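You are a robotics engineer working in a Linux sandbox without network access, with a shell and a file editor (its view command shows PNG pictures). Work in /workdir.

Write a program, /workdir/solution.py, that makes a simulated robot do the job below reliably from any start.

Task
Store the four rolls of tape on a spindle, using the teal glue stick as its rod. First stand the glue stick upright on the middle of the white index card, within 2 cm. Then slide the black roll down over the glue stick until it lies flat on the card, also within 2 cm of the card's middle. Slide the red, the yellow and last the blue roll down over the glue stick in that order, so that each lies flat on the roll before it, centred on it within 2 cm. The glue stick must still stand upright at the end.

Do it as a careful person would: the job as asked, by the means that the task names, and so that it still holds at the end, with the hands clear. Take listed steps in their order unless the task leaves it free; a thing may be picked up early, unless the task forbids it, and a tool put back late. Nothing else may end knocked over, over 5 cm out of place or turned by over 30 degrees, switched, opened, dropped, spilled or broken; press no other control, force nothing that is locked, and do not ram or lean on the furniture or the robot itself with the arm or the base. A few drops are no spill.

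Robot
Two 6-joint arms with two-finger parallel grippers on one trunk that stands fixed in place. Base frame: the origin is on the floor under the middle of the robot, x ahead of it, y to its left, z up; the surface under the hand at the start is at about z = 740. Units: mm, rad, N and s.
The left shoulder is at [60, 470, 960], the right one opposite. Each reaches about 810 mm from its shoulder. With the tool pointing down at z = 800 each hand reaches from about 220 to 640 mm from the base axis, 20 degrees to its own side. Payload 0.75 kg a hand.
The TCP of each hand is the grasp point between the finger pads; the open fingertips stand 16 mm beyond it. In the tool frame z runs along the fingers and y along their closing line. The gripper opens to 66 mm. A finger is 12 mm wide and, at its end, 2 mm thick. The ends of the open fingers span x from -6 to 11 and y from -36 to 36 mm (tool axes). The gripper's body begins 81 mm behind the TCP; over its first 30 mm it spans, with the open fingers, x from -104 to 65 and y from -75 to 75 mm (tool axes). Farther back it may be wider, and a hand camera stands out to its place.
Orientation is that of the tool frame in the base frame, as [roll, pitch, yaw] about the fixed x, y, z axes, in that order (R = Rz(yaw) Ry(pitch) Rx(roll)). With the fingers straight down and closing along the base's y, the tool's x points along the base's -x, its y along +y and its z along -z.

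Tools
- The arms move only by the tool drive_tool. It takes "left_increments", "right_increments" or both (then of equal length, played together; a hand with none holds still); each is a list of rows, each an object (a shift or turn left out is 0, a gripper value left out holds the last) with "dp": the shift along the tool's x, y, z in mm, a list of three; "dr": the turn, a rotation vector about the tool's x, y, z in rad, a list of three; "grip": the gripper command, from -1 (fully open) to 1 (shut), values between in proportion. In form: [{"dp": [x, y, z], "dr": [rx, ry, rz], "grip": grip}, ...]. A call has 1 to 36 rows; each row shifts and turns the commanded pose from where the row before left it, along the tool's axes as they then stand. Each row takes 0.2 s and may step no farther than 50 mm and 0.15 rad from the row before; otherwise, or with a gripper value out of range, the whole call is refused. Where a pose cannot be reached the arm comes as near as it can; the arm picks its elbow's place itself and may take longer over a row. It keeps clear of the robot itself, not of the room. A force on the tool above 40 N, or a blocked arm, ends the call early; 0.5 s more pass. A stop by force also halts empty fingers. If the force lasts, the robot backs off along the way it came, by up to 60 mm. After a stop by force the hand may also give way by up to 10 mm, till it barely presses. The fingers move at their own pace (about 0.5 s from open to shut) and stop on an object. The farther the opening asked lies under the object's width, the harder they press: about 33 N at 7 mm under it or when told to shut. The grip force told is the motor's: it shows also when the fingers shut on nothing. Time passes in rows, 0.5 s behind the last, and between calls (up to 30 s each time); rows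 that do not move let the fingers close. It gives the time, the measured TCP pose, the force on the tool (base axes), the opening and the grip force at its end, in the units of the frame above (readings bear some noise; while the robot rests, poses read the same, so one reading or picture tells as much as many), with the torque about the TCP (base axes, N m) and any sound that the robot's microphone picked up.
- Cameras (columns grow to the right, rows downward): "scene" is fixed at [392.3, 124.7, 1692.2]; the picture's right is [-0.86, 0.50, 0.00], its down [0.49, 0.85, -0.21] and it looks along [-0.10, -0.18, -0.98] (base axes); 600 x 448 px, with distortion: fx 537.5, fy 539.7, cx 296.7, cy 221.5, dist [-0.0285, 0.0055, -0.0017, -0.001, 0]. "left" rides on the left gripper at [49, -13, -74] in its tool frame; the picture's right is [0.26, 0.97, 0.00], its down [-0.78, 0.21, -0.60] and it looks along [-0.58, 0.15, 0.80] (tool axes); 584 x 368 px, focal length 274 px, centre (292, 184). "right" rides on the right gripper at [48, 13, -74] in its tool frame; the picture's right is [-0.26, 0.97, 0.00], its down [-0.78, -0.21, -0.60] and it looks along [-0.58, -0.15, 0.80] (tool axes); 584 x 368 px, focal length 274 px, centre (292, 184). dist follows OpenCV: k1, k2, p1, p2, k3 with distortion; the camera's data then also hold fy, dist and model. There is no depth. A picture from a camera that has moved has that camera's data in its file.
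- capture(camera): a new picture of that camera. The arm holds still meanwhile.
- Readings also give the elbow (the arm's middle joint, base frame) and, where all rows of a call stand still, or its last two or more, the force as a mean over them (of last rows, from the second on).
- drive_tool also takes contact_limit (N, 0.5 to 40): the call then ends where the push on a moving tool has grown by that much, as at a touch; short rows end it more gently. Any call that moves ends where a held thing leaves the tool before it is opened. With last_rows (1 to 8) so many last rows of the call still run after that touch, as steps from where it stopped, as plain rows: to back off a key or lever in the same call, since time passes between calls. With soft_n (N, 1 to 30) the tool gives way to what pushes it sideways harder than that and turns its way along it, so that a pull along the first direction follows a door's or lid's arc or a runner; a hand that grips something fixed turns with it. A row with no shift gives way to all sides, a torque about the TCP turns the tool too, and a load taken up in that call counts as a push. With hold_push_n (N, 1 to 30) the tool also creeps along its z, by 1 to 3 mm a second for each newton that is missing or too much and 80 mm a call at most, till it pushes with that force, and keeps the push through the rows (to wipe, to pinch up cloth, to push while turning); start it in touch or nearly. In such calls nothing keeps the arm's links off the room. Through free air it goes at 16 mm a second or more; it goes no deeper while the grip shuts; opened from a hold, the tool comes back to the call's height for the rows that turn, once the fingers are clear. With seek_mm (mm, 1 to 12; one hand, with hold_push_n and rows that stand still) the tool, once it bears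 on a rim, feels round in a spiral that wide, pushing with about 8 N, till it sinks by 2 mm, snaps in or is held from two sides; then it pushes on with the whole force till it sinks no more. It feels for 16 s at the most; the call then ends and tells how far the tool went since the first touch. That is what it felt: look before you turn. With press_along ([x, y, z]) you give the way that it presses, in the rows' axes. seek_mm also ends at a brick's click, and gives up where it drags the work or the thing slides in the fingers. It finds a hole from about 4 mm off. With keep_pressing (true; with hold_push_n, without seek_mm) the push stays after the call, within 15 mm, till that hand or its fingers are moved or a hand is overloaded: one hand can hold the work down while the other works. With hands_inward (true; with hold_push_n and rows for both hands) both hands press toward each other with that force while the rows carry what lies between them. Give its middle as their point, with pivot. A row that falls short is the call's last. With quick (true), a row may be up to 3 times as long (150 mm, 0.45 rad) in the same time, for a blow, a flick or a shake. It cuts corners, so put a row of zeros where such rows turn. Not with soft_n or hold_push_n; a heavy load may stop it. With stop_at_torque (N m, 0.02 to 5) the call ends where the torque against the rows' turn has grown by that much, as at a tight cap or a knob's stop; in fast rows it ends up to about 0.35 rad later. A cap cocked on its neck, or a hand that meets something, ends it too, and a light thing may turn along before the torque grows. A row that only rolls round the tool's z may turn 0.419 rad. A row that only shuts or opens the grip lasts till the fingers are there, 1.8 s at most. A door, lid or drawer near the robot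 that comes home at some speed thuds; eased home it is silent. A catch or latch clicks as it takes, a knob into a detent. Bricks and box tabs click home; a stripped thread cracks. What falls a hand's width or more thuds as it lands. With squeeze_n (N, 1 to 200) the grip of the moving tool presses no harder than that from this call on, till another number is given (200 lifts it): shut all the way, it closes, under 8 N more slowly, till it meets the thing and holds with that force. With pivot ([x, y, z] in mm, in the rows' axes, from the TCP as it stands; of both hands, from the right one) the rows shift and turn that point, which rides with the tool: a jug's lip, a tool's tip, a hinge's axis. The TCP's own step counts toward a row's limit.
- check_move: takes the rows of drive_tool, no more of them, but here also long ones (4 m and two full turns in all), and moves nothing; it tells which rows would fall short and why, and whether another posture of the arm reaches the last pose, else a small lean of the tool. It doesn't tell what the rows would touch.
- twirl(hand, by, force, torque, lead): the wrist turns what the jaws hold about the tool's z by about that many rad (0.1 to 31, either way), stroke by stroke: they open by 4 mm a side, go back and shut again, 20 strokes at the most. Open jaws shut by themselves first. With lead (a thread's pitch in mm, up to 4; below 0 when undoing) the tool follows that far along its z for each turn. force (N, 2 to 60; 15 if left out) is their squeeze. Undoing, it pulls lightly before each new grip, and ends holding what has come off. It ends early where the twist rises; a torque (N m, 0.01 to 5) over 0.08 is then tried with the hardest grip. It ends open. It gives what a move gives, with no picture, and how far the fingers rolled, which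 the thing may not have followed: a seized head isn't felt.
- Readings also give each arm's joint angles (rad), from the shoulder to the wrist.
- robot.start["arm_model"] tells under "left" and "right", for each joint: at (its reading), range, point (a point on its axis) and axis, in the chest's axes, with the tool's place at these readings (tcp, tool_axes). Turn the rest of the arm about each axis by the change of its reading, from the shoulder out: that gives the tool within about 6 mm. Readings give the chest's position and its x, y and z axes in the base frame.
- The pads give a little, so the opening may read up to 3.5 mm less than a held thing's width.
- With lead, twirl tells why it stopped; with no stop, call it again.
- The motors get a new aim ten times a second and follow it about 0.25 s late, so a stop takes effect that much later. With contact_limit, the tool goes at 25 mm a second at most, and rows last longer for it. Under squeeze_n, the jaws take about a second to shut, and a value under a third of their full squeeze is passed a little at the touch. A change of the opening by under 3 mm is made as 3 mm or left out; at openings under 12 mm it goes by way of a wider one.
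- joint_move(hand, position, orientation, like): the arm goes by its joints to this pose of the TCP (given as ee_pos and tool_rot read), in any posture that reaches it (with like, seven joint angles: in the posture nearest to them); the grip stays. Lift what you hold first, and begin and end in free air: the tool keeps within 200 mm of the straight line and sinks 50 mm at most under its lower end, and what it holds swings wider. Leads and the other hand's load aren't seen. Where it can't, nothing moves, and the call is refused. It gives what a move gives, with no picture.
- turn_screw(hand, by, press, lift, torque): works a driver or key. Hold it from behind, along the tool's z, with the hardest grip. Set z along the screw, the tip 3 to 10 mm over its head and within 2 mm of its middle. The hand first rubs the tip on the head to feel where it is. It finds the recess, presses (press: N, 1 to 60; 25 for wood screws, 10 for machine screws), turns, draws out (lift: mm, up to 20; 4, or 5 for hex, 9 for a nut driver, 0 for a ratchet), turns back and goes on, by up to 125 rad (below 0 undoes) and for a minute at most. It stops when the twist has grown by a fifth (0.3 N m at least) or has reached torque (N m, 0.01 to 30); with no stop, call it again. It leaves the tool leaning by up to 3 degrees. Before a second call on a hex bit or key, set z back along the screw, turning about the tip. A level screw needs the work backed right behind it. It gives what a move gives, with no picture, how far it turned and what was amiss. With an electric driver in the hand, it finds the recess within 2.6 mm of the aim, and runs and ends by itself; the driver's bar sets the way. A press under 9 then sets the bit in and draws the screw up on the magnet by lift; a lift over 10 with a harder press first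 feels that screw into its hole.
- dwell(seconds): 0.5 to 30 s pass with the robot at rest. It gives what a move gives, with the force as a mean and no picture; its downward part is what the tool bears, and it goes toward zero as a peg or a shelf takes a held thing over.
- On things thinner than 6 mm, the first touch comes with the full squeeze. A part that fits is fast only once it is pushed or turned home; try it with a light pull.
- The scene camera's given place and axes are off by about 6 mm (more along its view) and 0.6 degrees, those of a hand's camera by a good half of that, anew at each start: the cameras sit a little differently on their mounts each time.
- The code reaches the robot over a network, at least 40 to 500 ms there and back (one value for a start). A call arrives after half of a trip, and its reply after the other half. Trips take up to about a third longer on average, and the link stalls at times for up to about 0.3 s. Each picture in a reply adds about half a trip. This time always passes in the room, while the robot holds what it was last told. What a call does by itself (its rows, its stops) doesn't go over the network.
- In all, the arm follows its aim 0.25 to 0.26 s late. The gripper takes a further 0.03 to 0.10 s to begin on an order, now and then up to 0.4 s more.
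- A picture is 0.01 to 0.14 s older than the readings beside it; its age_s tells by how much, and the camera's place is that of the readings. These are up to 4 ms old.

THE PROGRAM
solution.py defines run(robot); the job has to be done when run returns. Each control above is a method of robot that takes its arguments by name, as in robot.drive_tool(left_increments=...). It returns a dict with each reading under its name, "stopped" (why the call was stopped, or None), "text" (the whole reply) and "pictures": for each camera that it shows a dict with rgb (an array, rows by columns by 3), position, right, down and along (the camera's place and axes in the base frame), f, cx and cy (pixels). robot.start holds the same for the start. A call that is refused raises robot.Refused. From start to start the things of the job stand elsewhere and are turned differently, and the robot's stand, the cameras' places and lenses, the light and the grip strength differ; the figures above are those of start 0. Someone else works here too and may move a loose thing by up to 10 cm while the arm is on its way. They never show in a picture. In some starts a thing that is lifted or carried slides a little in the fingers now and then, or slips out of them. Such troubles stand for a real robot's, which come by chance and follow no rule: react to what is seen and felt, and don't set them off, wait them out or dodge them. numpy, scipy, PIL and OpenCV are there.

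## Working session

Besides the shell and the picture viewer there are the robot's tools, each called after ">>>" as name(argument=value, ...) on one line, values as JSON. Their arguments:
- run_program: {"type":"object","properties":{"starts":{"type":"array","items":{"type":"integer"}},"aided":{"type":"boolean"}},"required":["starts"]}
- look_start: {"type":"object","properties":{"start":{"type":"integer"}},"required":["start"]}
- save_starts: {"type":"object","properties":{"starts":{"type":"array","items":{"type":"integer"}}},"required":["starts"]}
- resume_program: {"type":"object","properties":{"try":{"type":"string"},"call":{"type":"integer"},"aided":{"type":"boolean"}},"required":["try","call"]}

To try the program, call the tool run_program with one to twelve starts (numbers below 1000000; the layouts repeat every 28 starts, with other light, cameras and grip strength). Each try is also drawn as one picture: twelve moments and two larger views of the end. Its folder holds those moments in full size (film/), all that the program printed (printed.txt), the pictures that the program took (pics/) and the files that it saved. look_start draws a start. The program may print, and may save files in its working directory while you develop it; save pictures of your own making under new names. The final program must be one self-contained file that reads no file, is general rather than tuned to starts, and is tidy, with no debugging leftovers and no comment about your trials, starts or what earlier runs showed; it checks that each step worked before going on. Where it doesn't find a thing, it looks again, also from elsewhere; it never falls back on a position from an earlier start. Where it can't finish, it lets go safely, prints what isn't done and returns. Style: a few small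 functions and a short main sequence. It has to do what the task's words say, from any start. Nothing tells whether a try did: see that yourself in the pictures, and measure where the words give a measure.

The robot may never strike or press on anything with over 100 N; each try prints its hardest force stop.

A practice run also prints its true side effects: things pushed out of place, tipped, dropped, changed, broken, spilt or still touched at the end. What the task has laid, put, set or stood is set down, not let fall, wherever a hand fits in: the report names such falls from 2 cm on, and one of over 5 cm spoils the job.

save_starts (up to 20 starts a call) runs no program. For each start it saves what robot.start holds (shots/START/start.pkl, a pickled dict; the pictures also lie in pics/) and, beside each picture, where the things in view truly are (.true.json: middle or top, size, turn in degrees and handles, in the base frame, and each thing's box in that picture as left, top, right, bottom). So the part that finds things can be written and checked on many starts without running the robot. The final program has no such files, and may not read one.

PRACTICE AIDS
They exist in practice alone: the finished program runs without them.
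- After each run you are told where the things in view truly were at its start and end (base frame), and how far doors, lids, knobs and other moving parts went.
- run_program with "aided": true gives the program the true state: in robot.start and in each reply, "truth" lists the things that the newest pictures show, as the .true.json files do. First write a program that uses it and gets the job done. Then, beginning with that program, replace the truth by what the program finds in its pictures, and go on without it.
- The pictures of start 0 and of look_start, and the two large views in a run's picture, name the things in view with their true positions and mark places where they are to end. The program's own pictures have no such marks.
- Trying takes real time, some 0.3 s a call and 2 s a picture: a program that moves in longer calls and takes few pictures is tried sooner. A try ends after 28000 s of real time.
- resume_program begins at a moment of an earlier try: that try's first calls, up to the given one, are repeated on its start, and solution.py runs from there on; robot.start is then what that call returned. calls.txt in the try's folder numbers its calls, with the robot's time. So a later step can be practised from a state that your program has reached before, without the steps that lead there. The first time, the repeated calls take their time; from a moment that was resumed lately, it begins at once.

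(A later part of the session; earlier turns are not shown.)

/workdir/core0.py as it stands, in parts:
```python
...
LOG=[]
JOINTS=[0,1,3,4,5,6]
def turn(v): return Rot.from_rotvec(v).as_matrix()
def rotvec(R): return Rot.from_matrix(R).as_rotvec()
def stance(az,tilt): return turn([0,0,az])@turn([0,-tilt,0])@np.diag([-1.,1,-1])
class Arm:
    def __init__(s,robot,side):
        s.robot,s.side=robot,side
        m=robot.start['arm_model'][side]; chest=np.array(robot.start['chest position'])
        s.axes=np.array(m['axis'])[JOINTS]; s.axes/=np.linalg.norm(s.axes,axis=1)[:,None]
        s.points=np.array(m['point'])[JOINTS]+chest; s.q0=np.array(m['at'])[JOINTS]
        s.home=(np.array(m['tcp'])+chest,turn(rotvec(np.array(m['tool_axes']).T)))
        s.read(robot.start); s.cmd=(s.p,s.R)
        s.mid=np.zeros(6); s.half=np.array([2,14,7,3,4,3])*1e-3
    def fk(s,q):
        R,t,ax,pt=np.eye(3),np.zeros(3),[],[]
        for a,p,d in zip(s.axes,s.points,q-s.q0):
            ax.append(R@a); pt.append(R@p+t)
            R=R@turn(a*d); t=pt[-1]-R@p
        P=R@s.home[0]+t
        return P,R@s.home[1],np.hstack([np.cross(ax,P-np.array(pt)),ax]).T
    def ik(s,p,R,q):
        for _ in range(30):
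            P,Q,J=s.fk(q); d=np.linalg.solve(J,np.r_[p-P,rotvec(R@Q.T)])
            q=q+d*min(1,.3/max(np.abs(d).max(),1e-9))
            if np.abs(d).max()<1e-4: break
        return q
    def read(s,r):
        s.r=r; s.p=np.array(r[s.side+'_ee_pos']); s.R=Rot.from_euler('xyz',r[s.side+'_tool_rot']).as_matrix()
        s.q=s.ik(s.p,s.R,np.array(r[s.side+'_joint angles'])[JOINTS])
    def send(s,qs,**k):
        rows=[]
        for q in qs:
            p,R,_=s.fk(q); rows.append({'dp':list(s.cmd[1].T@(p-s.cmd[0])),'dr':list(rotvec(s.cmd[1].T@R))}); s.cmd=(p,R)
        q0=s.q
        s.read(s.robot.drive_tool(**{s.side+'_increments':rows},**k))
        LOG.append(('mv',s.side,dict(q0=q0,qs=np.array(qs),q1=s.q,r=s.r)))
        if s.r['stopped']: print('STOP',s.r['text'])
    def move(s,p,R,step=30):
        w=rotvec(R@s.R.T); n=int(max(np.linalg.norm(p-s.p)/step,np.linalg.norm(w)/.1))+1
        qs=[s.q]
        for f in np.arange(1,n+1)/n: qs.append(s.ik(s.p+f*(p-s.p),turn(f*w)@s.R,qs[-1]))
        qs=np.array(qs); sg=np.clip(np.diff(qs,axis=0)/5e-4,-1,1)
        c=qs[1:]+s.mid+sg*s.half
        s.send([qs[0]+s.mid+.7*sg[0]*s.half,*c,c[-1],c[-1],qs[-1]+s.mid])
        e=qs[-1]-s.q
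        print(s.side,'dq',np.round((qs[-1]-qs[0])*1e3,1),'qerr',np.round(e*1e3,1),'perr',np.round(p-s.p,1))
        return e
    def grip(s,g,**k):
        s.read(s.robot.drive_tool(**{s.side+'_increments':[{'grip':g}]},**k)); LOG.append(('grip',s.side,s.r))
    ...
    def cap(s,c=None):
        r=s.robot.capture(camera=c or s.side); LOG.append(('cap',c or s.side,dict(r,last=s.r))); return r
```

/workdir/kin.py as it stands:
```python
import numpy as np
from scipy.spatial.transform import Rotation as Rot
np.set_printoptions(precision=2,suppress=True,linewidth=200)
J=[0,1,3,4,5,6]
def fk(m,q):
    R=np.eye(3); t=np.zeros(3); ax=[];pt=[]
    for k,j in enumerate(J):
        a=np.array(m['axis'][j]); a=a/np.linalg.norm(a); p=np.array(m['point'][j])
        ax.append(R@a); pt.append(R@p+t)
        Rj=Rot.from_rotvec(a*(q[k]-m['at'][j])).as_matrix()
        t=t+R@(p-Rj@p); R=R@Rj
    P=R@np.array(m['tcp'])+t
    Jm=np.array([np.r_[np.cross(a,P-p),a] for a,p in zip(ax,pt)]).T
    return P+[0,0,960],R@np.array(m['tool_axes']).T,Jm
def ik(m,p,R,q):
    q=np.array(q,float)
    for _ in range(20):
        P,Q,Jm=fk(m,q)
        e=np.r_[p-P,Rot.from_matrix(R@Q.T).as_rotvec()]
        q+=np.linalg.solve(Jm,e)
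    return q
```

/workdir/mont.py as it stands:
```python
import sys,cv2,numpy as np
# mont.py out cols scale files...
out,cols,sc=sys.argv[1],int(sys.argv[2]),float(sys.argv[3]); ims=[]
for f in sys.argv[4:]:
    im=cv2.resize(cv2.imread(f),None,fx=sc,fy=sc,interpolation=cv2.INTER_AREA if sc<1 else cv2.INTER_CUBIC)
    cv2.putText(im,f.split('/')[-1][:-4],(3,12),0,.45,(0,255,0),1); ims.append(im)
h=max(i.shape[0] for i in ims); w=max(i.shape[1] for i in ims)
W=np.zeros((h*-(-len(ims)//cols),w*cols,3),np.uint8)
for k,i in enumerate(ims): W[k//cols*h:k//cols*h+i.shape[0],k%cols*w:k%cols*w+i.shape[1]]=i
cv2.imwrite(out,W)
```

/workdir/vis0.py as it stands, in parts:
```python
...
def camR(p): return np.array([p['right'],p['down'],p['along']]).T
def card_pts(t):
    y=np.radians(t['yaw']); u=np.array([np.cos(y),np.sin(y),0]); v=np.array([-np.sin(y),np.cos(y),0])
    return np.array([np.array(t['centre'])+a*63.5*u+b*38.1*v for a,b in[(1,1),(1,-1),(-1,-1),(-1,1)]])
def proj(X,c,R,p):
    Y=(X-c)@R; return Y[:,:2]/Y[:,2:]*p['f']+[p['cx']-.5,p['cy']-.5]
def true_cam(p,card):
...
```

View /workdir/pics/lag.png

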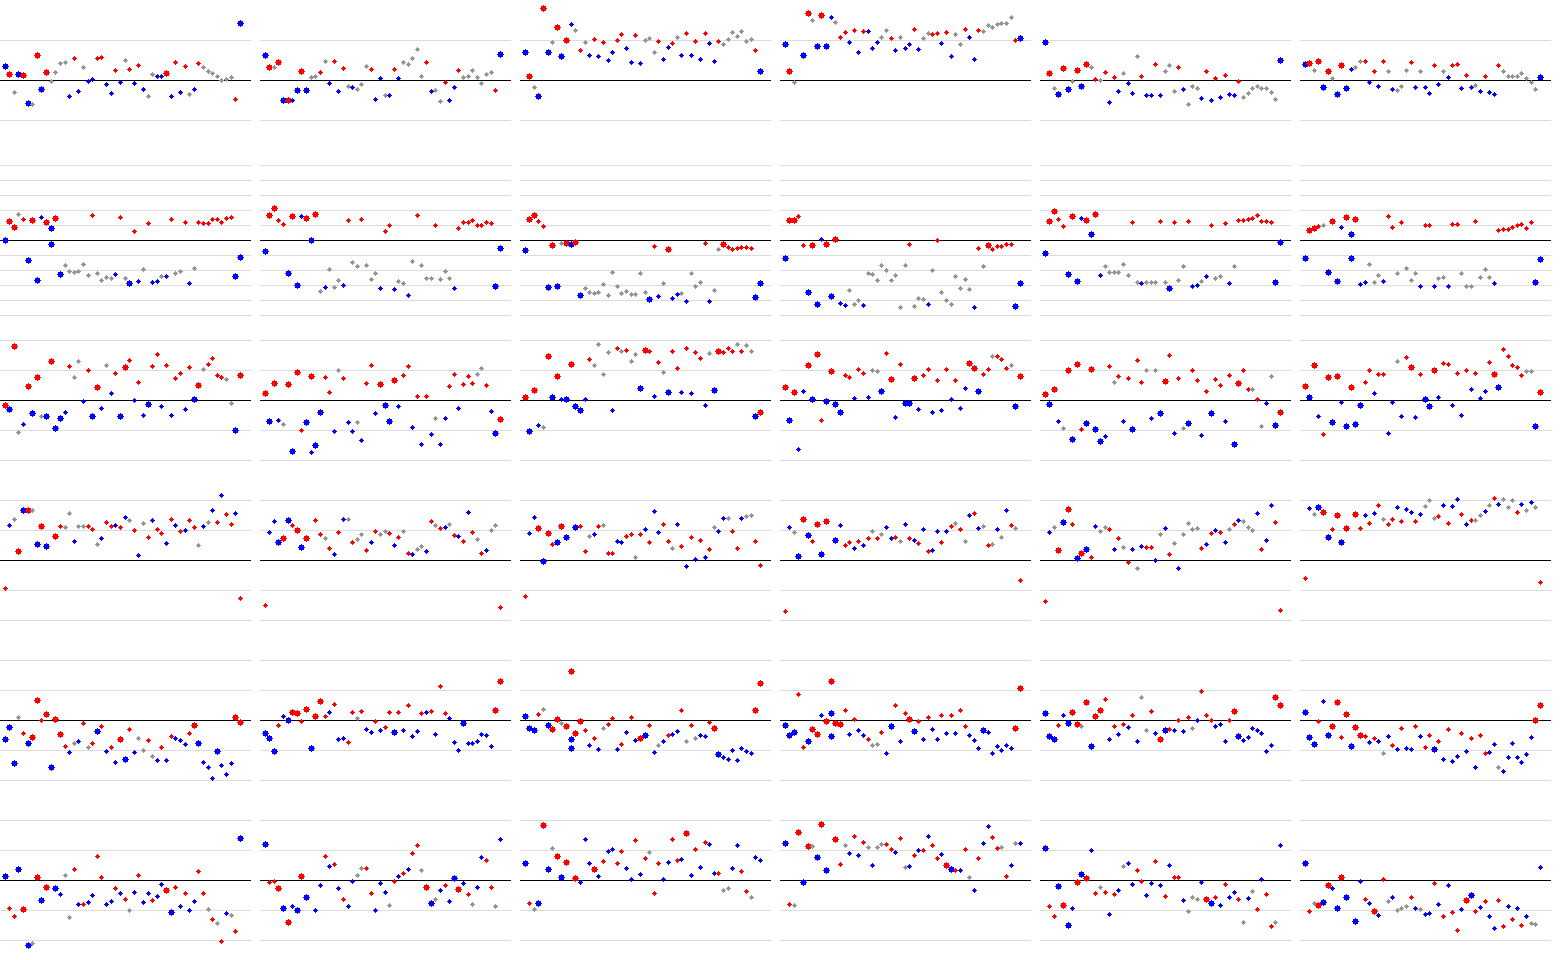

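View /workdir/pics/h.png

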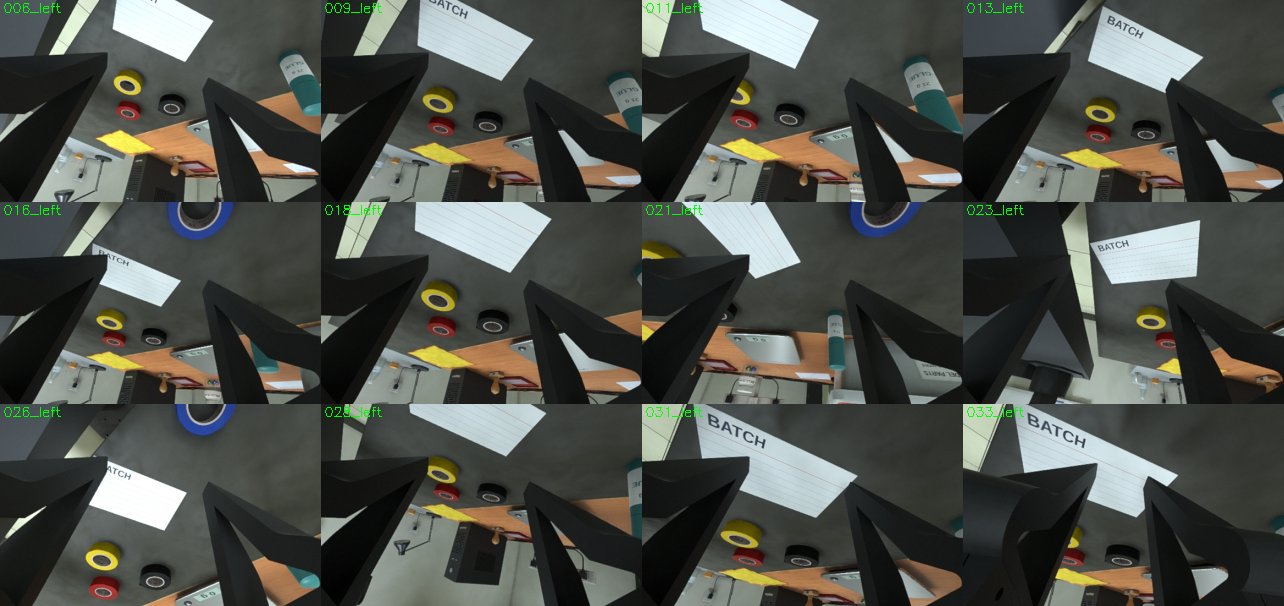

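```bash
cd /workdir; python3 - <<'E'
s=open('core0.py').read()
a=s.index("    def move("); b=s.index("    def grip(")
s=s[:a]+'''    def follow(s,qs):
        qs=np.array(qs); sg=np.clip(np.diff(qs,axis=0)/3e-4,-1,1)
        c=qs[1:]+s.mid+sg*s.half
        s.send([qs[0]+s.mid+.7*sg[0]*s.half,*c,c[-1],c[-1],qs[-1]+s.mid+.3*sg[-1]*s.half])
        e=np.clip(qs[-1]-s.q,-.012,.012)
        LOG[-1][2].update(qt=qs[-1],mid=s.mid.copy(),half=s.half.copy(),perr=s.fk(qs[-1])[0]-s.p)
        s.mid+=.4*e; s.half=np.clip(s.half+.15*e*sg[-1],.4*HALF,2*HALF)
    def move(s,p,R,step=30):
        w=rotvec(R@s.R.T); n=int(max(np.linalg.norm(p-s.p)/step,np.linalg.norm(w)/.1)*1.5)+2
        qs=[s.q]
        for f in .5-.5*np.cos(np.arange(1,n+1)/n*np.pi): qs.append(s.ik(s.p+f*(p-s.p),turn(f*w)@s.R,qs[-1]))
        s.follow(qs)
    def trim(s,p,R):
        J=s.fk(s.q)[2]; W=np.array([1,1,.4,40,40,40])
        e=np.r_[p-s.p,rotvec(R@s.R.T)]
        use=np.abs(np.linalg.solve(J,e))>[0,.005,.005,.006,0,.01]
        d=np.zeros(6); d[use]=np.linalg.lstsq(W[:,None]*J[:,use],W*e,rcond=None)[0]
        s.follow([s.q,s.q+d/2,s.q+d])
    def settle(s,p,R,step=30):
        s.move(p,R,step); es=[p-s.p]
        for i in range(8):
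            if np.linalg.norm((p-s.p)*[1,1,.25])<.7: break
            s.trim(p,R); es.append(p-s.p)
        LOG.append(('settle',s.side,(es,rotvec(R@s.R.T))))
'''+s[b:]
s=s.replace("s.half=np.array([2,14,7,3,4,3])*1e-3","s.half=HALF.copy(); s.mid[1]=-.007").replace("JOINTS=[0,1,3,4,5,6]","JOINTS=[0,1,3,4,5,6]; HALF=np.array([2.3,19,6.5,1.5,2.5,1.5])*1e-3")
open('core0.py','w').write(s)
E
cat core0.py - > solution.py <<'E'
def run(robot):
    T=robot.start['truth']; rng=np.random.default_rng(0)
    card=np.array([t for t in T if t['name']=='index card'][0]['centre'])
    A={h:Arm(robot,h) for h in['left','right']}; Z=np.array([0,0,1.])
    def park(a):
        p=np.array([330,a.points[1][1]*.8,1020.]); a.move(p,stance(a.az(p),0))
    for a in A.values(): park(a)
    a.cap('scene')
    for a in A.values():
        az=a.az(card); u=np.array([np.cos(az),np.sin(az),0]); v=np.array([-u[1],u[0],0])
        for d,daz,t in [(200*Z-60*u,0,0),(160*Z-60*u,0,0),(120*Z-50*u,0,0),(80*Z-40*u,0,0),(120*Z-50*u,0,0),(120*Z-80*u,0,.15),(120*Z-110*u,0,.3),(120*Z-50*u+30*v,-.5,0),(120*Z-50*u-30*v,.5,0),(120*Z-50*u,0,0)]:
            R=stance(az+daz,t); a.settle(card+d,R); a.cap()
        q=a.q
        if a.side=='left':
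          for j in range(6):
            for sg in(1,-1):
                d=np.eye(6)[j]*sg*.05
                a.follow([a.q,q+d/2,q+d]); a.follow([a.q,q+d/2,q+d/5,q]); a.cap()
        for i in range(12):
            a.settle(card+110*Z+rng.normal(size=3)*[1.5,5][i%2],R)
        for i in range(7): a.settle(card+(100-10*i)*Z,R,4)
        a.move(card+200*Z,R)
        park(a)
    a,b=A['left'],A['right']
    b.move(np.array([330,-150,900.]),stance(1.2,.9))
    for az in(-1.9,-1.1,-.35):
        a.move(np.array([370,40,860.]),stance(az,0)); b.cap()
    pickle.dump(LOG,open('log.pkl','wb'))
E
```

```text
(no output)
```

>>> run_program(starts=[12,17], aided=true)

```text
start 12: the program ran to its end; ended at 448 s after 221 calls; force stops 0; side effects: none; picture: runs/004_start12/film.png
truly, at the start (base frame, mm): glue stick middle [420.0, 150.0, 781.0], turned -90.0 degrees; index card middle [296.0, 0.0, 740.0], turned 84.0 degrees; insulating tape roll middle [442.0, 1.0, 749.0], turned 171.0 degrees; insulating tape roll middle [514.0, -265.0, 749.0], turned -105.0 degrees; insulating tape roll middle [351.0, -250.0, 749.0], turned -73.0 degrees; insulating tape roll middle [347.0, 156.0, 749.0], turned 99.0 degrees; glue stick cap middle [420.0, 150.0, 820.0], turned -90.0 degrees; large gear wheel middle [545.0, 209.0, 825.0], turned -90.0 degrees; large gear wheel middle [541.0, 255.0, 825.0], turned -90.0 degrees; large gear wheel middle [573.0, 234.0, 825.0], turned -90.0 degrees; five-hole strut middle [546.0, 325.0, 826.0], turned 10.0 degrees; five-hole strut middle [545.0, 341.0, 826.0], turned 7.0 degrees; five-hole strut middle [544.0, 357.0, 826.0], turned 4.0 degrees; kitchen scale middle [610.0, -10.0, 749.0], turned -86.0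 degrees; dust cloth middle [543.0, -426.0, 741.0], its own corners [[447.0, -332.0, 741.0], [445.0, -519.0, 742.0], [632.0, -513.0, 744.0], [634.0, -326.0, 743.0]], 95% lying open; square axle middle [679.0, 222.0, 831.0], turned 47.0 degrees
truly, at the end (base frame, mm): glue stick middle [420.0, 150.0, 781.0], turned -90.0 degrees; index card middle [296.0, 0.0, 740.0], turned 84.0 degrees; insulating tape roll middle [442.0, 1.0, 749.0], turned 171.0 degrees; insulating tape roll middle [514.0, -265.0, 749.0], turned -105.0 degrees; insulating tape roll middle [351.0, -250.0, 749.0], turned -73.0 degrees; insulating tape roll middle [347.0, 156.0, 749.0], turned 99.0 degrees; glue stick cap middle [420.0, 150.0, 820.0], turned -90.0 degrees; kitchen scale tare button middle [528.0, -71.0, 759.0], slid to -0.0 (shut 0.0, open 2.0); large gear wheel middle [545.0, 209.0, 825.0], turned -90.0 degrees; kitchen scale middle [610.0, -10.0, 749.0], turned -86.0 degrees; large gear wheel middle [541.0, 255.0, 825.0], turned -90.0 degrees; large gear wheel middle [573.0, 234.0, 825.0], turned -90.0 degrees; five-hole strut middle [546.0, 325.0, 826.0], turned 10.0 degrees; five-hole strut middle [545.0, 341.0, 826.0], turned 7.0 degrees; square axle middle [679.0, 222.0, 831.0], turned 47.0 degrees; five-hole strut middle [544.0, 357.0, 826.0], turned 4.0 degrees
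truly, parts that move: kitchen scale tare button slides from 0 (shut) to 2 (open) mm: -0 at the start, -0 to -0 on the way, -0 at the end

start 17: the program ran to its end; ended at 375 s after 206 calls; force stops 0; side effects: none; picture: runs/004_start17/film.png
truly, at the start (base frame, mm): glue stick middle [470.0, 100.0, 781.0], turned -90.0 degrees; index card middle [335.0, 37.0, 740.0], turned 83.0 degrees; insulating tape roll middle [486.0, -111.0, 749.0], turned 89.0 degrees; insulating tape roll middle [465.0, -282.0, 749.0], turned 24.0 degrees; insulating tape roll middle [325.0, -163.0, 749.0], turned -2.0 degrees; insulating tape roll middle [442.0, 267.0, 749.0], turned 134.0 degrees; glue stick cap middle [470.0, 100.0, 820.0], turned -90.0 degrees; large gear wheel middle [591.0, 205.0, 825.0], turned -90.0 degrees; large gear wheel middle [595.0, 159.0, 825.0], turned -90.0 degrees; five-hole strut middle [596.0, 275.0, 826.0], turned 10.0 degrees; five-hole strut middle [595.0, 291.0, 826.0], turned 7.0 degrees; large gear wheel middle [623.0, 184.0, 825.0], turned -90.0 degrees; five-hole strut middle [594.0, 307.0, 826.0], turned 4.0 degrees; plastic bag middle [584.0, 426.0, 886.0]; square axle middle [676.0, 299.0, 828.0], turned 121.0 degrees; kitchen scale tare button middle [578.0, -121.0, 759.0], slid to -0.0 (shut 0.0, open 2.0)
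truly, at the end (base frame, mm): glue stick middle [470.0, 100.0, 781.0], turned -90.0 degrees; index card middle [335.0, 37.0, 740.0], turned 83.0 degrees; insulating tape roll middle [486.0, -111.0, 749.0], turned 89.0 degrees; insulating tape roll middle [465.0, -282.0, 749.0], turned 24.0 degrees; insulating tape roll middle [325.0, -163.0, 749.0], turned -2.0 degrees; insulating tape roll middle [442.0, 267.0, 749.0], turned 134.0 degrees; glue stick cap middle [470.0, 100.0, 820.0], turned -90.0 degrees; large gear wheel middle [595.0, 159.0, 825.0], turned -90.0 degrees; large gear wheel middle [591.0, 205.0, 825.0], turned -90.0 degrees; kitchen scale tare button middle [578.0, -121.0, 759.0], slid to -0.0 (shut 0.0, open 2.0); large gear wheel middle [623.0, 184.0, 825.0], turned -90.0 degrees; kitchen scale middle [660.0, -60.0, 749.0], turned -86.0 degrees; five-hole strut middle [596.0, 275.0, 826.0], turned 10.0 degrees; five-hole strut middle [595.0, 291.0, 826.0], turned 7.0 degrees; five-hole strut middle [594.0, 307.0, 826.0], turned 4.0 degrees; four-hole strut middle [716.0, 155.0, 826.0], turned 2.0 degrees
truly, parts that move: kitchen scale tare button slides from 0 (shut) to 2 (open) mm: -0 at the start, -0 to -0 on the way, -0 at the end; computer power button slides from 0 (shut) to 2 (open) mm: -0 at the start, -0 to -0 on the way, -0 at the end
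```

```bash
cd /workdir; cat > a4.py <<'E'
from vis0 import *
import pickle,sys
for d in sys.argv[1:]:
  L=pickle.load(open(d+'/log.pkl','rb'))
  for side in['left','right']:
    S=[r for k,h,r in L if k=='settle' and h==side]
    print(d,side,'n',[len(e) for e,w in S]); print(' first',np.round([np.linalg.norm(e[0][:2]) for e,w in S],1)); print(' rot',np.round([np.degrees(np.linalg.norm(w)) for e,w in S],1))
    for k,h,r in L:
        if k!='cap' or h!=side: continue
        p=r['pictures'][h]; card=[t for t in r['truth'] if t['name']=='index card']
        o=card and true_cam(p,card[0])
        if o and o[1]<1:
            x,e=o; tcp=np.array(r['last'][h+'_ee_pos'])
            tt=p['position']+x[:3]+Rot.from_rotvec(x[3:]).apply(tcp-p['position'])
            R=Rot.from_euler('xyz',r['last'][h+'_tool_rot']).as_matrix()
            print(np.round(tcp),'tool',np.round(R.T@np.degrees(x[3:]),1),np.round(R.T@(tt-tcp),1),round(e,2))
        else: print('-')
E
python3 a4.py runs/004_start12 runs/004_start17;python3 mont.py pics/h.png 3 .9 $(ls runs/004_start12/pics/*right.png | tail -3)
```

```text
runs/004_start12 left n [3, 2, 3, 1, 2, 1, 3, 4, 2, 3, 2, 2, 3, 4, 1, 1, 5, 4, 7, 4, 5, 2, 1, 3, 2, 1, 1, 3, 1]
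 first [1.7 0.7 0.9 0.3 1.1 0.1 0.7 1.2 1.2 0.7 0.9 0.7 0.1 1.1 0.6 0.6 1.  0.9 0.4 1.  1.3 1.2 0.4 1.2 0.9 0.6 0.4 1.2 0.5]
 rot [0.4 0.1 0.4 0.3 0.3 0.4 0.  0.2 0.4 0.2 0.1 0.2 0.2 0.3 0.2 0.2 0.4 0.3 0.1 0.1 0.2 0.4 0.4 0.3 0.4 0.2 0.2 0.3 0.3]
[269.  53. 939.] tool [3.6 1.6 0.6] [-0.4  5.6  3.9] 0.04
[269.  54. 900.] tool [3.6 1.7 0.2] [-0.9  6.4  3.2] 0.04
[274.  45. 859.] tool [ 3.4  1.8 -0.1] [-1.   7.   2.7] 0.08
[278.  36. 818.] tool [ 3.1  1.7 -0.4] [-0.4  7.1  2. ] 0.06
[273.  45. 858.] tool [ 3.4  1.8 -0.1] [-0.7  6.6  2.5] 0.06
[260.  72. 862.] tool [ 2.5  1.7 -1. ] [-0.6  7.8  3.2] 0.11
[247.  98. 861.] tool [ 1.6  1.6 -1.6] [-0.8  9.6  3.7] 0.12
[300.  58. 861.] tool [ 3.4 -0.3 -0.2] [0.1 3.2 2.4] 0.06
-
[274.  44. 858.] tool [ 3.3  1.6 -0.1] [-0.5  6.4  2.9] 0.09
[275.  45. 859.] tool [ 3.2  1.7 -0.2] [-0.9  6.3  2.7] 0.15
[274.  44. 859.] tool [ 3.2  1.6 -0.2] [-0.6  6.5  3.1] 0.12
[274.  45. 856.] tool [ 3.3  1.7 -0.1] [-1.   6.7  2.4] 0.02
[274.  45. 858.] tool [ 3.2  1.5 -0.1] [-0.3  6.3  2.8] 0.06
[274.  44. 858.] tool [ 3.2  1.5 -0.1] [-0.3  6.4  2.8] 0.06
[273.  45. 858.] tool [ 3.4  1.8 -0.2] [-1.   6.8  2.6] 0.05
[273.  45. 858.] tool [ 3.3  1.7 -0.2] [-0.5  6.5  2.4] 0.05
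[275.  45. 858.] tool [ 3.3  1.7 -0.2] [-0.7  6.3  2.6] 0.08
[274.  45. 859.] tool [ 3.3  1.7 -0.1] [-0.7  6.6  2.6] 0.04
[274.  44. 859.] tool [ 3.2  1.6 -0.2] [-0.4  6.5  2.8] 0.05
[274.  44. 858.] tool [ 3.3  1.7 -0.1] [-0.6  6.6  2.7] 0.04
[274.  45. 857.] tool [ 3.3  1.6 -0.1] [-0.6  6.4  2.8] 0.05
runs/004_start12 right n [4, 1, 2, 3, 1, 2, 2, 3, 3, 5, 1, 2, 3, 1, 1, 3, 1, 4, 2, 3, 3, 3, 1, 7, 2, 6, 2, 3, 1]
 first [0.7 0.2 1.2 0.9 0.4 0.7 0.7 1.4 0.9 1.4 0.3 1.2 1.5 0.6 0.4 0.4 0.1 1.2 2.1 1.7 0.7 1.7 0.4 1.1 1.4 1.1 0.9 0.8 0.5]
 rot [0.4 0.2 0.2 0.3 0.3 0.4 0.3 0.2 0.3 0.2 0.3 0.3 0.4 0.2 0.3 0.2 0.3 0.3 0.3 0.4 0.3 0.3 0.2 0.2 0.4 0.4 0.2 0.2 0.2]
[269. -53. 939.] tool [-0.3  0.3 -0.8] [1.9 2.3 1.4] 0.08
[269. -54. 902.] tool [-0.2  0.2 -0.8] [2.3 2.2 1.2] 0.07
[274. -45. 861.] tool [-0.4  0.5 -0.7] [1.9 1.9 0.5] 0.06
[278. -36. 820.] tool [-0.2  0.3 -0.7] [2.5 2.  0.2] 0.09
[273. -44. 860.] tool [-0.3  0.3 -0.8] [2.5 2.  0.7] 0.06
[261. -71. 861.] tool [-0.   0.3 -0.6] [2.3 2.4 1. ] 0.08
[247. -98. 861.] tool [ 0.1  0.2 -0.5] [2.7 2.3 1.3] 0.07
-
[300. -58. 859.] tool [-0.5  0.  -0.7] [2.4 2.2 0.5] 0.01
[273. -44. 859.] tool [-0.2  0.2 -0.7] [2.7 2.4 0.9] 0.08
-
-
-
runs/004_start17 left n [2, 1, 1, 3, 2, 1, 1, 3, 2, 2, 4, 2, 4, 3, 1, 2, 2, 1, 2, 2, 1, 1, 1, 1, 1, 1, 2, 2, 1]
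 first [0.6 0.6 0.2 0.8 0.6 0.6 0.3 1.  1.4 1.4 0.8 0.6 0.6 3.2 0.4 1.5 0.9 0.4 0.9 1.  0.4 0.5 0.7 0.6 0.3 0.5 1.1 1.3 0.4]
 rot [0.6 0.3 0.1 0.1 0.3 0.2 0.1 0.3 0.2 0.2 0.3 0.3 0.1 0.3 0.2 0.2 0.3 0.2 0.2 0.4 0.3 0.2 0.2 0.3 0.1 0.3 0.4 0.1 0.1]
[302.  88. 939.] tool [ 6.1 -2.1 -2. ] [ 0.3 -4.7  3.2] 0.02
[302.  88. 900.] tool [ 5.6 -2.  -2.7] [-0.6 -5.3  2. ] 0.05
[308.  79. 860.] tool [ 5.4 -2.1 -3.2] [-0.2 -4.7  1.5] 0.14
-
[308.  79. 860.] tool [ 5.4 -2.  -3.1] [-0.6 -4.4  1.4] 0.06
[293. 105. 861.] tool [ 4.2 -1.8 -4.4] [-1.6 -2.7  0.7] 0.12
[276. 130. 861.] tool [ 2.8 -2.  -5.2] [-1.6  0.   1. ] 0.07
[334.  95. 860.] tool [ 3.3 -4.4 -3.1] [-2.8 -3.9  1.6] 0.09
[283.  64. 860.] tool [ 5.7  1.3 -3.1] [ 1.6 -4.4  0.7] 0.13
[308.  79. 858.] tool [ 5.3 -2.  -3.2] [-0.6 -4.5  1.3] 0.07
[308.  79. 859.] tool [ 5.3 -2.1 -3.2] [-0.5 -4.6  1.6] 0.06
[308.  80. 858.] tool [ 5.3 -2.1 -3.2] [-0.3 -5.1  1.1] 0.07
[308.  80. 855.] tool [ 5.3 -2.  -3.1] [-0.6 -4.6  1.2] 0.1
[308.  79. 858.] tool [ 5.3 -2.1 -3.2] [-0.2 -4.5  1.5] 0.07
[308.  79. 859.] tool [ 5.3 -2.  -3.2] [-0.8 -4.8  1. ] 0.14
[308.  79. 859.] tool [ 5.3 -2.  -3.2] [-0.6 -4.6  1. ] 0.1
[307.  79. 859.] tool [ 5.3 -2.  -3.2] [-0.5 -4.5  1.3] 0.1
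[307.  80. 857.] tool [ 5.3 -2.  -3.2] [-0.4 -4.6  1.2] 0.06
[308.  79. 859.] tool [ 5.3 -2.1 -3.2] [-0.4 -4.6  1.3] 0.08
[308.  80. 859.] tool [ 5.4 -2.  -3.1] [-0.5 -4.4  1.1] 0.03
[308.  79. 860.] tool [ 5.2 -2.  -3.2] [-0.5 -4.8  1.1] 0.08
[308.  79. 858.] tool [ 5.3 -2.  -3.2] [-0.5 -4.6  1.2] 0.08
runs/004_start17 right n [4, 2, 2, 2, 1, 2, 2, 1, 3, 3, 5, 3, 1, 1, 2, 9, 3, 2, 2, 1, 7, 5, 2, 6, 1, 6, 2, 2, 2]
 first [1.1 1.1 1.1 1.9 0.3 1.7 0.7 0.6 1.5 0.7 0.9 0.9 0.3 0.6 0.8 1.7 1.4 0.8 0.6 0.4 0.7 1.4 0.6 0.9 0.3 1.1 1.1 1.6 1.3]
 rot [0.6 0.3 0.1 0.2 0.4 0.5 0.4 0.4 0.1 0.2 0.  0.3 0.1 0.1 0.2 0.2 0.3 0.3 0.3 0.3 0.3 0.2 0.1 0.1 0.1 0.2 0.1 0.2 0.3]
[307. -15. 940.] tool [ 0.9 -1.5 -0.4] [-8.3  0.4 10.1] 0.09
[306. -16. 901.] tool [ 0.8 -1.3 -0.5] [-8.8  0.8  9.6] 0.08
[311.  -8. 860.] tool [ 0.9 -1.4 -0.6] [-8.3  1.3  9.4] 0.06
-
[311.  -7. 858.] tool [ 0.9 -1.3 -0.6] [-8.6  1.1  9. ] 0.08
[297. -34. 860.] tool [ 0.6 -1.4 -0.9] [-8.5  1.5  9.6] 0.04
[283. -60. 862.] tool [ 0.4 -1.4 -1. ] [-8.5  1.9  9.8] 0.07
[285.   7. 859.] tool [ 0.1 -1.6 -0.6] [-6.8  2.   9.3] 0.1
[338. -21. 860.] tool [ 1.3 -0.7 -0.6] [-9.6 -0.5  9.2] 0.06
[311.  -7. 858.] tool [ 0.9 -1.4 -0.6] [-8.6  1.3  9.2] 0.06
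-
-
-
```

View /workdir/pics/h.png

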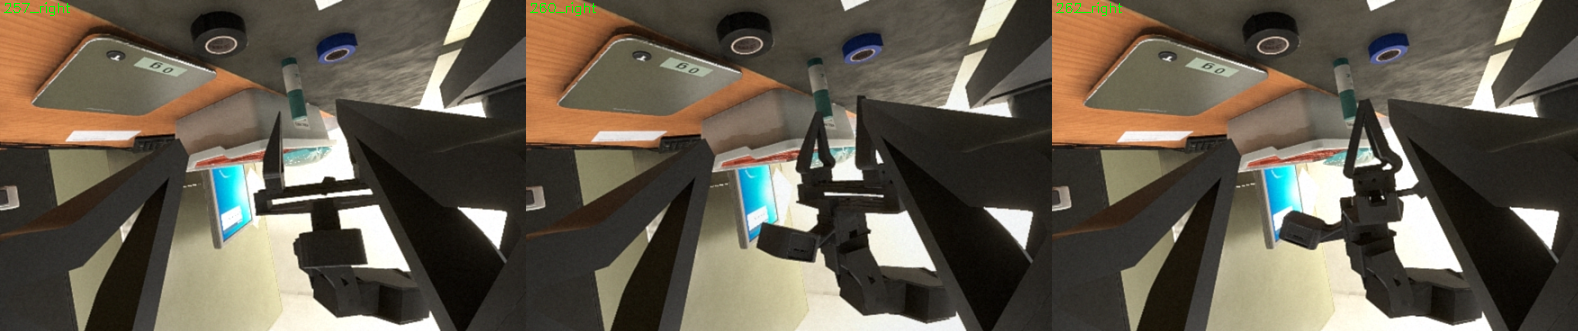

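```bash
cd /workdir; cat > a5.py <<'E'
from vis0 import *
import pickle,sys
def turn(v): return Rot.from_rotvec(v).as_matrix()
for d in sys.argv[1:]:
  L=pickle.load(open(d+'/log.pkl','rb')); s=pickle.load(open('shots/'+d.split('start')[1]+'/start.pkl','rb'))
  for side in['left','right']:
    m=s['arm_model'][side]; V=[]
    P0,R0,_=fk(m,np.array(m['at'])[J]); p=s['pictures'][side]
    mc=R0.T@(p['position']-np.array(s[side+'_ee_pos'])); mR=Rot.from_matrix(R0.T@camR(p)).as_matrix()
    for k,h,r in L:
        if k!='cap' or h!=side: continue
        p=r['pictures'][h]; card=[t for t in r['truth'] if t['name']=='index card']
        o=card and true_cam(p,card[0])
        if o and o[1]<1:
            x,e=o; X=card_pts(card[0]); uv=proj(X,p['position']+x[:3],turn(x[3:])@camR(p),p)
            Rt=Rot.from_matrix(camR(p)@mR.T).as_matrix(); q=ik(m,p['position']-Rt@mc,Rt,np.array(r['last'][h+'_joint angles'])[J])
            V.append((q,uv))
    def res(x,V):
        o=[]
        for q,uv in V:
            P,R,_=fk(m,q+x[:6]); Xc=(X-X.mean(0))@turn([0,0,x[15]]).T+X.mean(0)+x[12:15]
            o.append((proj(Xc,P+R@(mc+x[6:9]),R@turn(x[9:12])@mR,p)-uv).ravel())
        return np.array(o)
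    sig=np.array([.05]*6+[3]*3+[.006]*3+[20]*3+[.02])
    for W in(V,V[:1]+V[5:8]):
        r=least_squares(lambda x:np.r_[res(x,W).ravel()/.3,x/sig],np.zeros(16),x_scale=sig); x=r.x
        sd=np.sqrt(np.diag(np.linalg.inv(r.jac.T@r.jac)))
        print(d,side,mc,'dq',np.degrees(x[:6]),'cam',x[6:9],np.degrees(x[9:12]),'card',x[12:15],np.degrees(x[15]).round(2))
        print('    sd',np.degrees(sd[:6]),sd[6:9],sd[12:15]); print('    res',np.abs(res(x,V)).max(1))
E
python3 a5.py runs/004_start12 runs/004_start17
```

```text
runs/004_start12 left [ 49.15 -12.53 -73.58] dq [-1.11 -0.26  0.57  3.63  1.38 -2.44] cam [-5.11  2.98  6.16] [-0.03  0.12  0.02] card [-7.17  0.03 -4.09] 0.02
    sd [0.98 0.22 0.38 0.06 0.3  0.47] [0.7  0.45 1.53] [8.1  4.07 1.87]
    res [0.27 0.19 0.37 0.4  0.12 0.23 0.22 0.12 0.42 0.26 0.26 0.69 0.1  0.22 0.14 0.54 0.22 0.22 0.3  0.19 0.19]
runs/004_start12 left [ 49.15 -12.53 -73.58] dq [-1.06  0.52 -0.44  3.71  1.81 -2.41] cam [-4.48  3.05  3.61] [-0.17 -0.08  0.01] card [-5.89 -2.51 -2.61] 0.02
    sd [1.07 0.5  0.67 0.07 0.41 0.77] [1.01 1.09 2.45] [8.99 4.49 3.2 ]
    res [0.25 0.27 0.85 1.35 0.44 0.17 0.22 0.21 0.47 0.74 0.71 1.17 0.56 0.5  0.57 0.3  0.42 0.64 0.31 0.54 0.48]
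runs/004_start12 right [ 47.93  12.11 -74.19] dq [-0.4  -0.33  0.74  0.47 -0.08 -1.4 ] cam [2.08 2.04 2.93] [ 0.14 -0.   -0.04] card [ 0.2  -3.7  -3.11] 0.12
    sd [0.99 0.25 0.42 0.06 0.33 0.51] [0.75 0.51 1.69] [8.11 4.25 2.11]
    res [0.19 0.26 0.24 0.21 0.24 0.24 0.16 0.1  0.37]
runs/004_start12 right [ 47.93  12.11 -74.19] dq [-0.57 -0.36  0.39  0.5   0.18 -1.61] cam [1.38 2.39 0.68] [ 0.13  0.09 -0.05] card [ 1.62 -2.76  1.06] 0.17
    sd [1.08 0.49 0.66 0.07 0.42 0.8 ] [1.04 1.11 2.39] [8.86 4.72 3.17]
    res [0.16 0.36 0.33 1.09 0.7  0.08 0.08 0.12 0.96]
runs/004_start17 left [ 49.51 -13.37 -73.19] dq [-1.41 -0.24 -0.13  5.4  -1.33 -0.93] cam [0.51 1.14 4.95] [ 0.49 -0.14 -0.  ] card [ 2.92 -4.98 -0.39] -0.22
    sd [0.99 0.28 0.46 0.06 0.31 0.48] [0.66 0.5  1.71] [7.61 4.91 2.02]
    res [0.55 0.4  0.32 0.31 0.2  0.16 0.26 0.31 0.17 0.35 0.63 0.14 0.47 0.23 0.22 0.29 0.2  0.24 0.3  0.19 0.37]
runs/004_start17 left [ 49.51 -13.37 -73.19] dq [-1.12 -0.21 -0.36  5.4  -1.3  -0.49] cam [-0.22  0.    3.42] [ 0.31 -0.    0.01] card [ 1.51 -7.5   2.17] -0.1
    sd [1.06 0.39 0.6  0.08 0.39 0.72] [0.82 0.8  2.27] [8.3  5.15 3.03]
    res [0.38 0.31 0.52 0.63 0.18 0.1  0.22 0.28 0.56 0.35 0.59 0.54 0.89 0.34 0.46 0.69 0.5  0.4  0.71 0.59 0.6 ]
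runs/004_start17 right [ 47.46  12.6  -74.21] dq [ 0.98  0.5  -0.77 -1.08 -0.49  0.96] cam [-4.64 -1.11  6.05] [ 0.02 -0.59  0.01] card [-1.42  2.73  3.3 ] -0.24
    sd [0.98 0.29 0.44 0.06 0.3  0.56] [0.68 0.53 2.12] [8.75 4.77 2.33]
    res [0.31 0.22 0.46 0.34 0.15 0.25 0.28 0.15 0.34]
runs/004_start17 right [ 47.46  12.6  -74.21] dq [ 0.95  0.66 -1.06 -1.1  -0.42  0.93] cam [-5.07 -0.99  4.39] [ 0.07 -0.51  0.01] card [-0.56  3.55  4.98] -0.22
    sd [1.05 0.36 0.55 0.07 0.37 0.8 ] [0.77 0.87 2.63] [9.36 5.15 3.09]
    res [0.28 0.24 0.6  0.42 0.18 0.29 0.28 0.2  0.38]
```

```bash
cd /workdir; cat > a6.py <<'E'
from vis0 import *
import pickle,sys
def turn(v): return Rot.from_rotvec(v).as_matrix()
F={(12,'left'):([-5.11,2.98,6.16],[-.03,.12,.02]),(12,'right'):([2.08,2.04,2.93],[.14,0,-.04]),(17,'left'):([.51,1.14,4.95],[.49,-.14,0]),(17,'right'):([-4.64,-1.11,6.05],[.02,-.59,.01])}
out=[]
for (i,side),(dc,dr) in F.items():
    L=pickle.load(open(f'runs/004_start{i}/log.pkl','rb')); s=pickle.load(open(f'shots/{i}/start.pkl','rb'))
    m=s['arm_model'][side]; P0,R0,_=fk(m,np.array(m['at'])[J]); p=s['pictures'][side]
    mc=R0.T@(p['position']-np.array(s[side+'_ee_pos'])); mR=Rot.from_matrix(R0.T@camR(p)).as_matrix()
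    ims=[r['pictures'][h]['rgb'] for k,h,r in L if k=='cap' and h==side][:10]+[p['rgb']]
    im=np.clip(np.mean(ims,0)*1.8,0,255).astype(np.uint8)[60:210,140:450]
    im=cv2.resize(im,None,fx=2.5,fy=2.5,interpolation=cv2.INTER_CUBIC)
    X=np.array([[x,y,16] for x in(-6,6) for y in(-33,33)],float)
    for c,R,col in[(mc,mR,(255,0,0)),(mc+dc,turn(np.radians(dr))@mR,(0,255,0))]:
        for u in proj(X,c,R,p): cv2.circle(im,tuple(((u-[140,60]+.5)*2.5).astype(int)),2,col,-1)
    out.append(im)
cv2.imwrite('pics/h.png',np.vstack([np.hstack(out[:2]),np.hstack(out[2:])])[...,::-1])
E
python3 a6.py
```

```text
(no output)
```

View /workdir/pics/h.png

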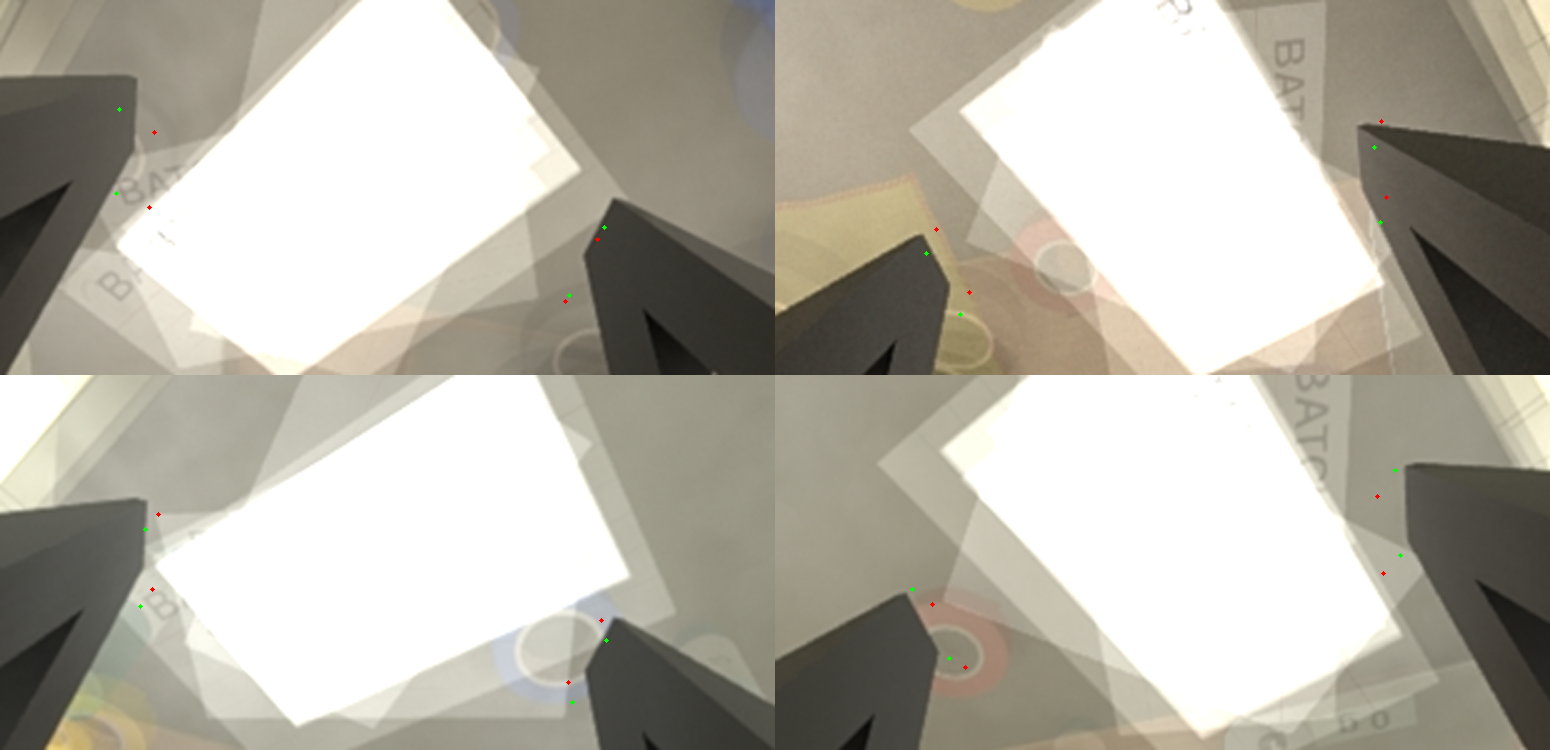

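```bash
cd /workdir; cat > a7.py <<'E'
from vis0 import *
import pickle,sys,itertools
def turn(v): return Rot.from_rotvec(v).as_matrix()
V=[]
for i in range(18):
  s=pickle.load(open(f'shots/{i}/start.pkl','rb'))
  for side in['left','right']:
    m=s['arm_model'][side]; P0,R0,_=fk(m,np.array(m['at'])[J]); p=s['pictures'][side]
    mc=R0.T@(p['position']-np.array(s[side+'_ee_pos'])); mR=Rot.from_matrix(R0.T@camR(p)).as_matrix()
    ims=[p['rgb']]
    import glob
    for f in glob.glob(f'runs/00[34]_start{i}/log.pkl'): ims+=[r['pictures'][h]['rgb'] for k,h,r in pickle.load(open(f,'rb')) if k=='cap' and h==side]
    g=cv2.GaussianBlur(np.mean(ims,0).mean(2),(0,0),1)
    V.append(dict(g=g,mc=mc,mR=mR,x=np.zeros(6),side=side,i=i))
for side in['left','right']: print(np.mean([v['mc'] for v in V if v['side']==side],0),np.std([v['mc'] for v in V if v['side']==side],0),np.std([np.degrees(Rot.from_matrix(v['mR']).as_rotvec()) for v in V if v['side']==side],0))
def model(m):
    xa,xb,s2,xc,dx,dy=m
    segs=[([xa,33,16],[xb,33,16],8),([xb,33,16],[xb+s2*30,33,-14],14),([xc+dx*20,34+dy*20,-4],[xc,34,16],12)]
    P=[];T=[]
    for sg in(1,-1):
        for a,b,n in segs:
            a=np.array(a)*[1,sg,1];b=np.array(b)*[1,sg,1]
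            P+=list(a+np.linspace(.15,.85,n)[:,None]*(b-a)); T+=[(b-a)*sg]*n
    return np.array(P),np.array(T)
def outl(m,v,x):
    P,T=model(m); c=v['mc']+x[:3];R=turn(x[3:])@v['mR']
    u=proj(P,c,R,p); t=proj(P+.01*T,c,R,p)-u; t/=np.linalg.norm(t,axis=1)[:,None]
    return u,np.c_[-t[:,1],t[:,0]]
def resp(g,u,n):
    f=lambda w:map_coordinates(g,[w[...,1],w[...,0]],order=1)
    return f(u+n)-f(u-n)
m=np.array([10,-.5,-.35,10,.25,.15])
for it in range(5):
    for v in V:
        if it<2:
            G=np.array(list(itertools.product(np.arange(-9,9.1,.75),repeat=3))); P,T=model(m); n=outl(m,v,np.zeros(6))[1]
            u=proj((P[None]-G[:,None]).reshape(-1,3),v['mc'],v['mR'],p).reshape(len(G),-1,2)
            sc=np.clip(resp(v['g'],u,2*n),-12,12).mean(1); v['x']=np.r_[G[sc.argmax()],0,0,0]
        u,n=outl(m,v,v['x']); s=np.arange(-4,4.01,.1)*(1 if it<3 else .6)
        r=resp(v['g'],u[:,None]+s[None,:,None]*n[:,None],n[:,None]); v['e']=u+s[r.argmax(1)][:,None]*n; v['n']=n; v['w']=r.max(1)>4
    def res(z):
        return np.concatenate([np.r_[((outl(z[:6],v,x)[0]-v['e'])*v['n']).sum(1)*v['w']/.4,x/[3,3,3,.006,.006,.006]] for v,x in zip(V,z[6:].reshape(-1,6))]+[[z[0]-z[3]]])
    S=np.zeros((74*36+1,222)); S[:,:6]=1
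    for k in range(36): S[k*74:k*74+74,6+6*k:12+6*k]=1
    r=least_squares(res,np.r_[m,np.concatenate([v['x'] for v in V])],loss='soft_l1',jac_sparsity=S,x_scale='jac',max_nfev=40)
    m=r.x[:6]; X=r.x[6:].reshape(-1,6)
    for v,x in zip(V,X): v['x']=x
    print(np.round(m*100).astype(int),np.median(np.abs(r.fun))*.4,X[:,:3].mean(0),X[:,:3].std(0),np.degrees(X[:,3:].std(0)))
for v,f in zip(V,r.fun[:-1].reshape(36,-1)):
    if v['i'] in(12,17) or (np.abs(f[:68])<2).mean()<.85: print(v['i'],v['side'],v['x'][:3],np.degrees(v['x'][3:]),(np.abs(f[:68])<2).mean().round(2),v['w'].mean().round(2))
print(np.abs(X[:,:3]).max(0))
E
python3 a7.py
```

```text
[ 48.62 -12.84 -73.25] [0.45 0.42 0.16] [0.05 0.06 0.05]
[ 48.42  12.77 -74.2 ] [0.87 0.54 0.31] [0.06 0.06 0.05]
[ 819 -185  -15  793   29   14] 0.19890081459056896 [ 0.15  0.38 -1.23] [2.52 3.26 3.62] [1.52 0.51 0.66]
[ 753 -231  -16  775   29   17] 0.1814111838847714 [ 0.11 -0.14 -1.19] [2.75 3.41 4.05] [1.58 0.46 0.7 ]
[ 775 -237  -16  770   28   19] 0.1705520418824474 [ 0.13 -0.07 -1.23] [2.75 3.48 4.05] [1.63 0.43 0.73]
[ 792 -239  -16  770   28   19] 0.17279075297831195 [ 0.1  -0.03 -1.23] [2.73 3.41 4.05] [1.62 0.41 0.7 ]
[ 779 -239  -16  770   28   19] 0.17550197244043747 [ 0.09 -0.04 -1.23] [2.72 3.38 4.06] [1.61 0.43 0.69]
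4 right [-0.48 -0.14  0.05] [-1.16  0.51  2.16] 0.79 0.97
7 right [ 0.64 -8.24 -3.1 ] [-3.1   1.03 -2.59] 0.78 0.91
12 left [-5.6   3.93  2.23] [ 0.92 -0.31  0.42] 1.0 1.0
12 right [ 2.51 -0.24 -2.02] [-1.67 -0.01 -0.43] 1.0 1.0
17 left [-1.3   3.39  3.54] [ 1.54 -0.16  0.23] 1.0 1.0
17 right [-3.13 -3.9   8.53] [-1.38 -1.23 -0.16] 1.0 1.0
[6.16 8.24 8.9 ]
```

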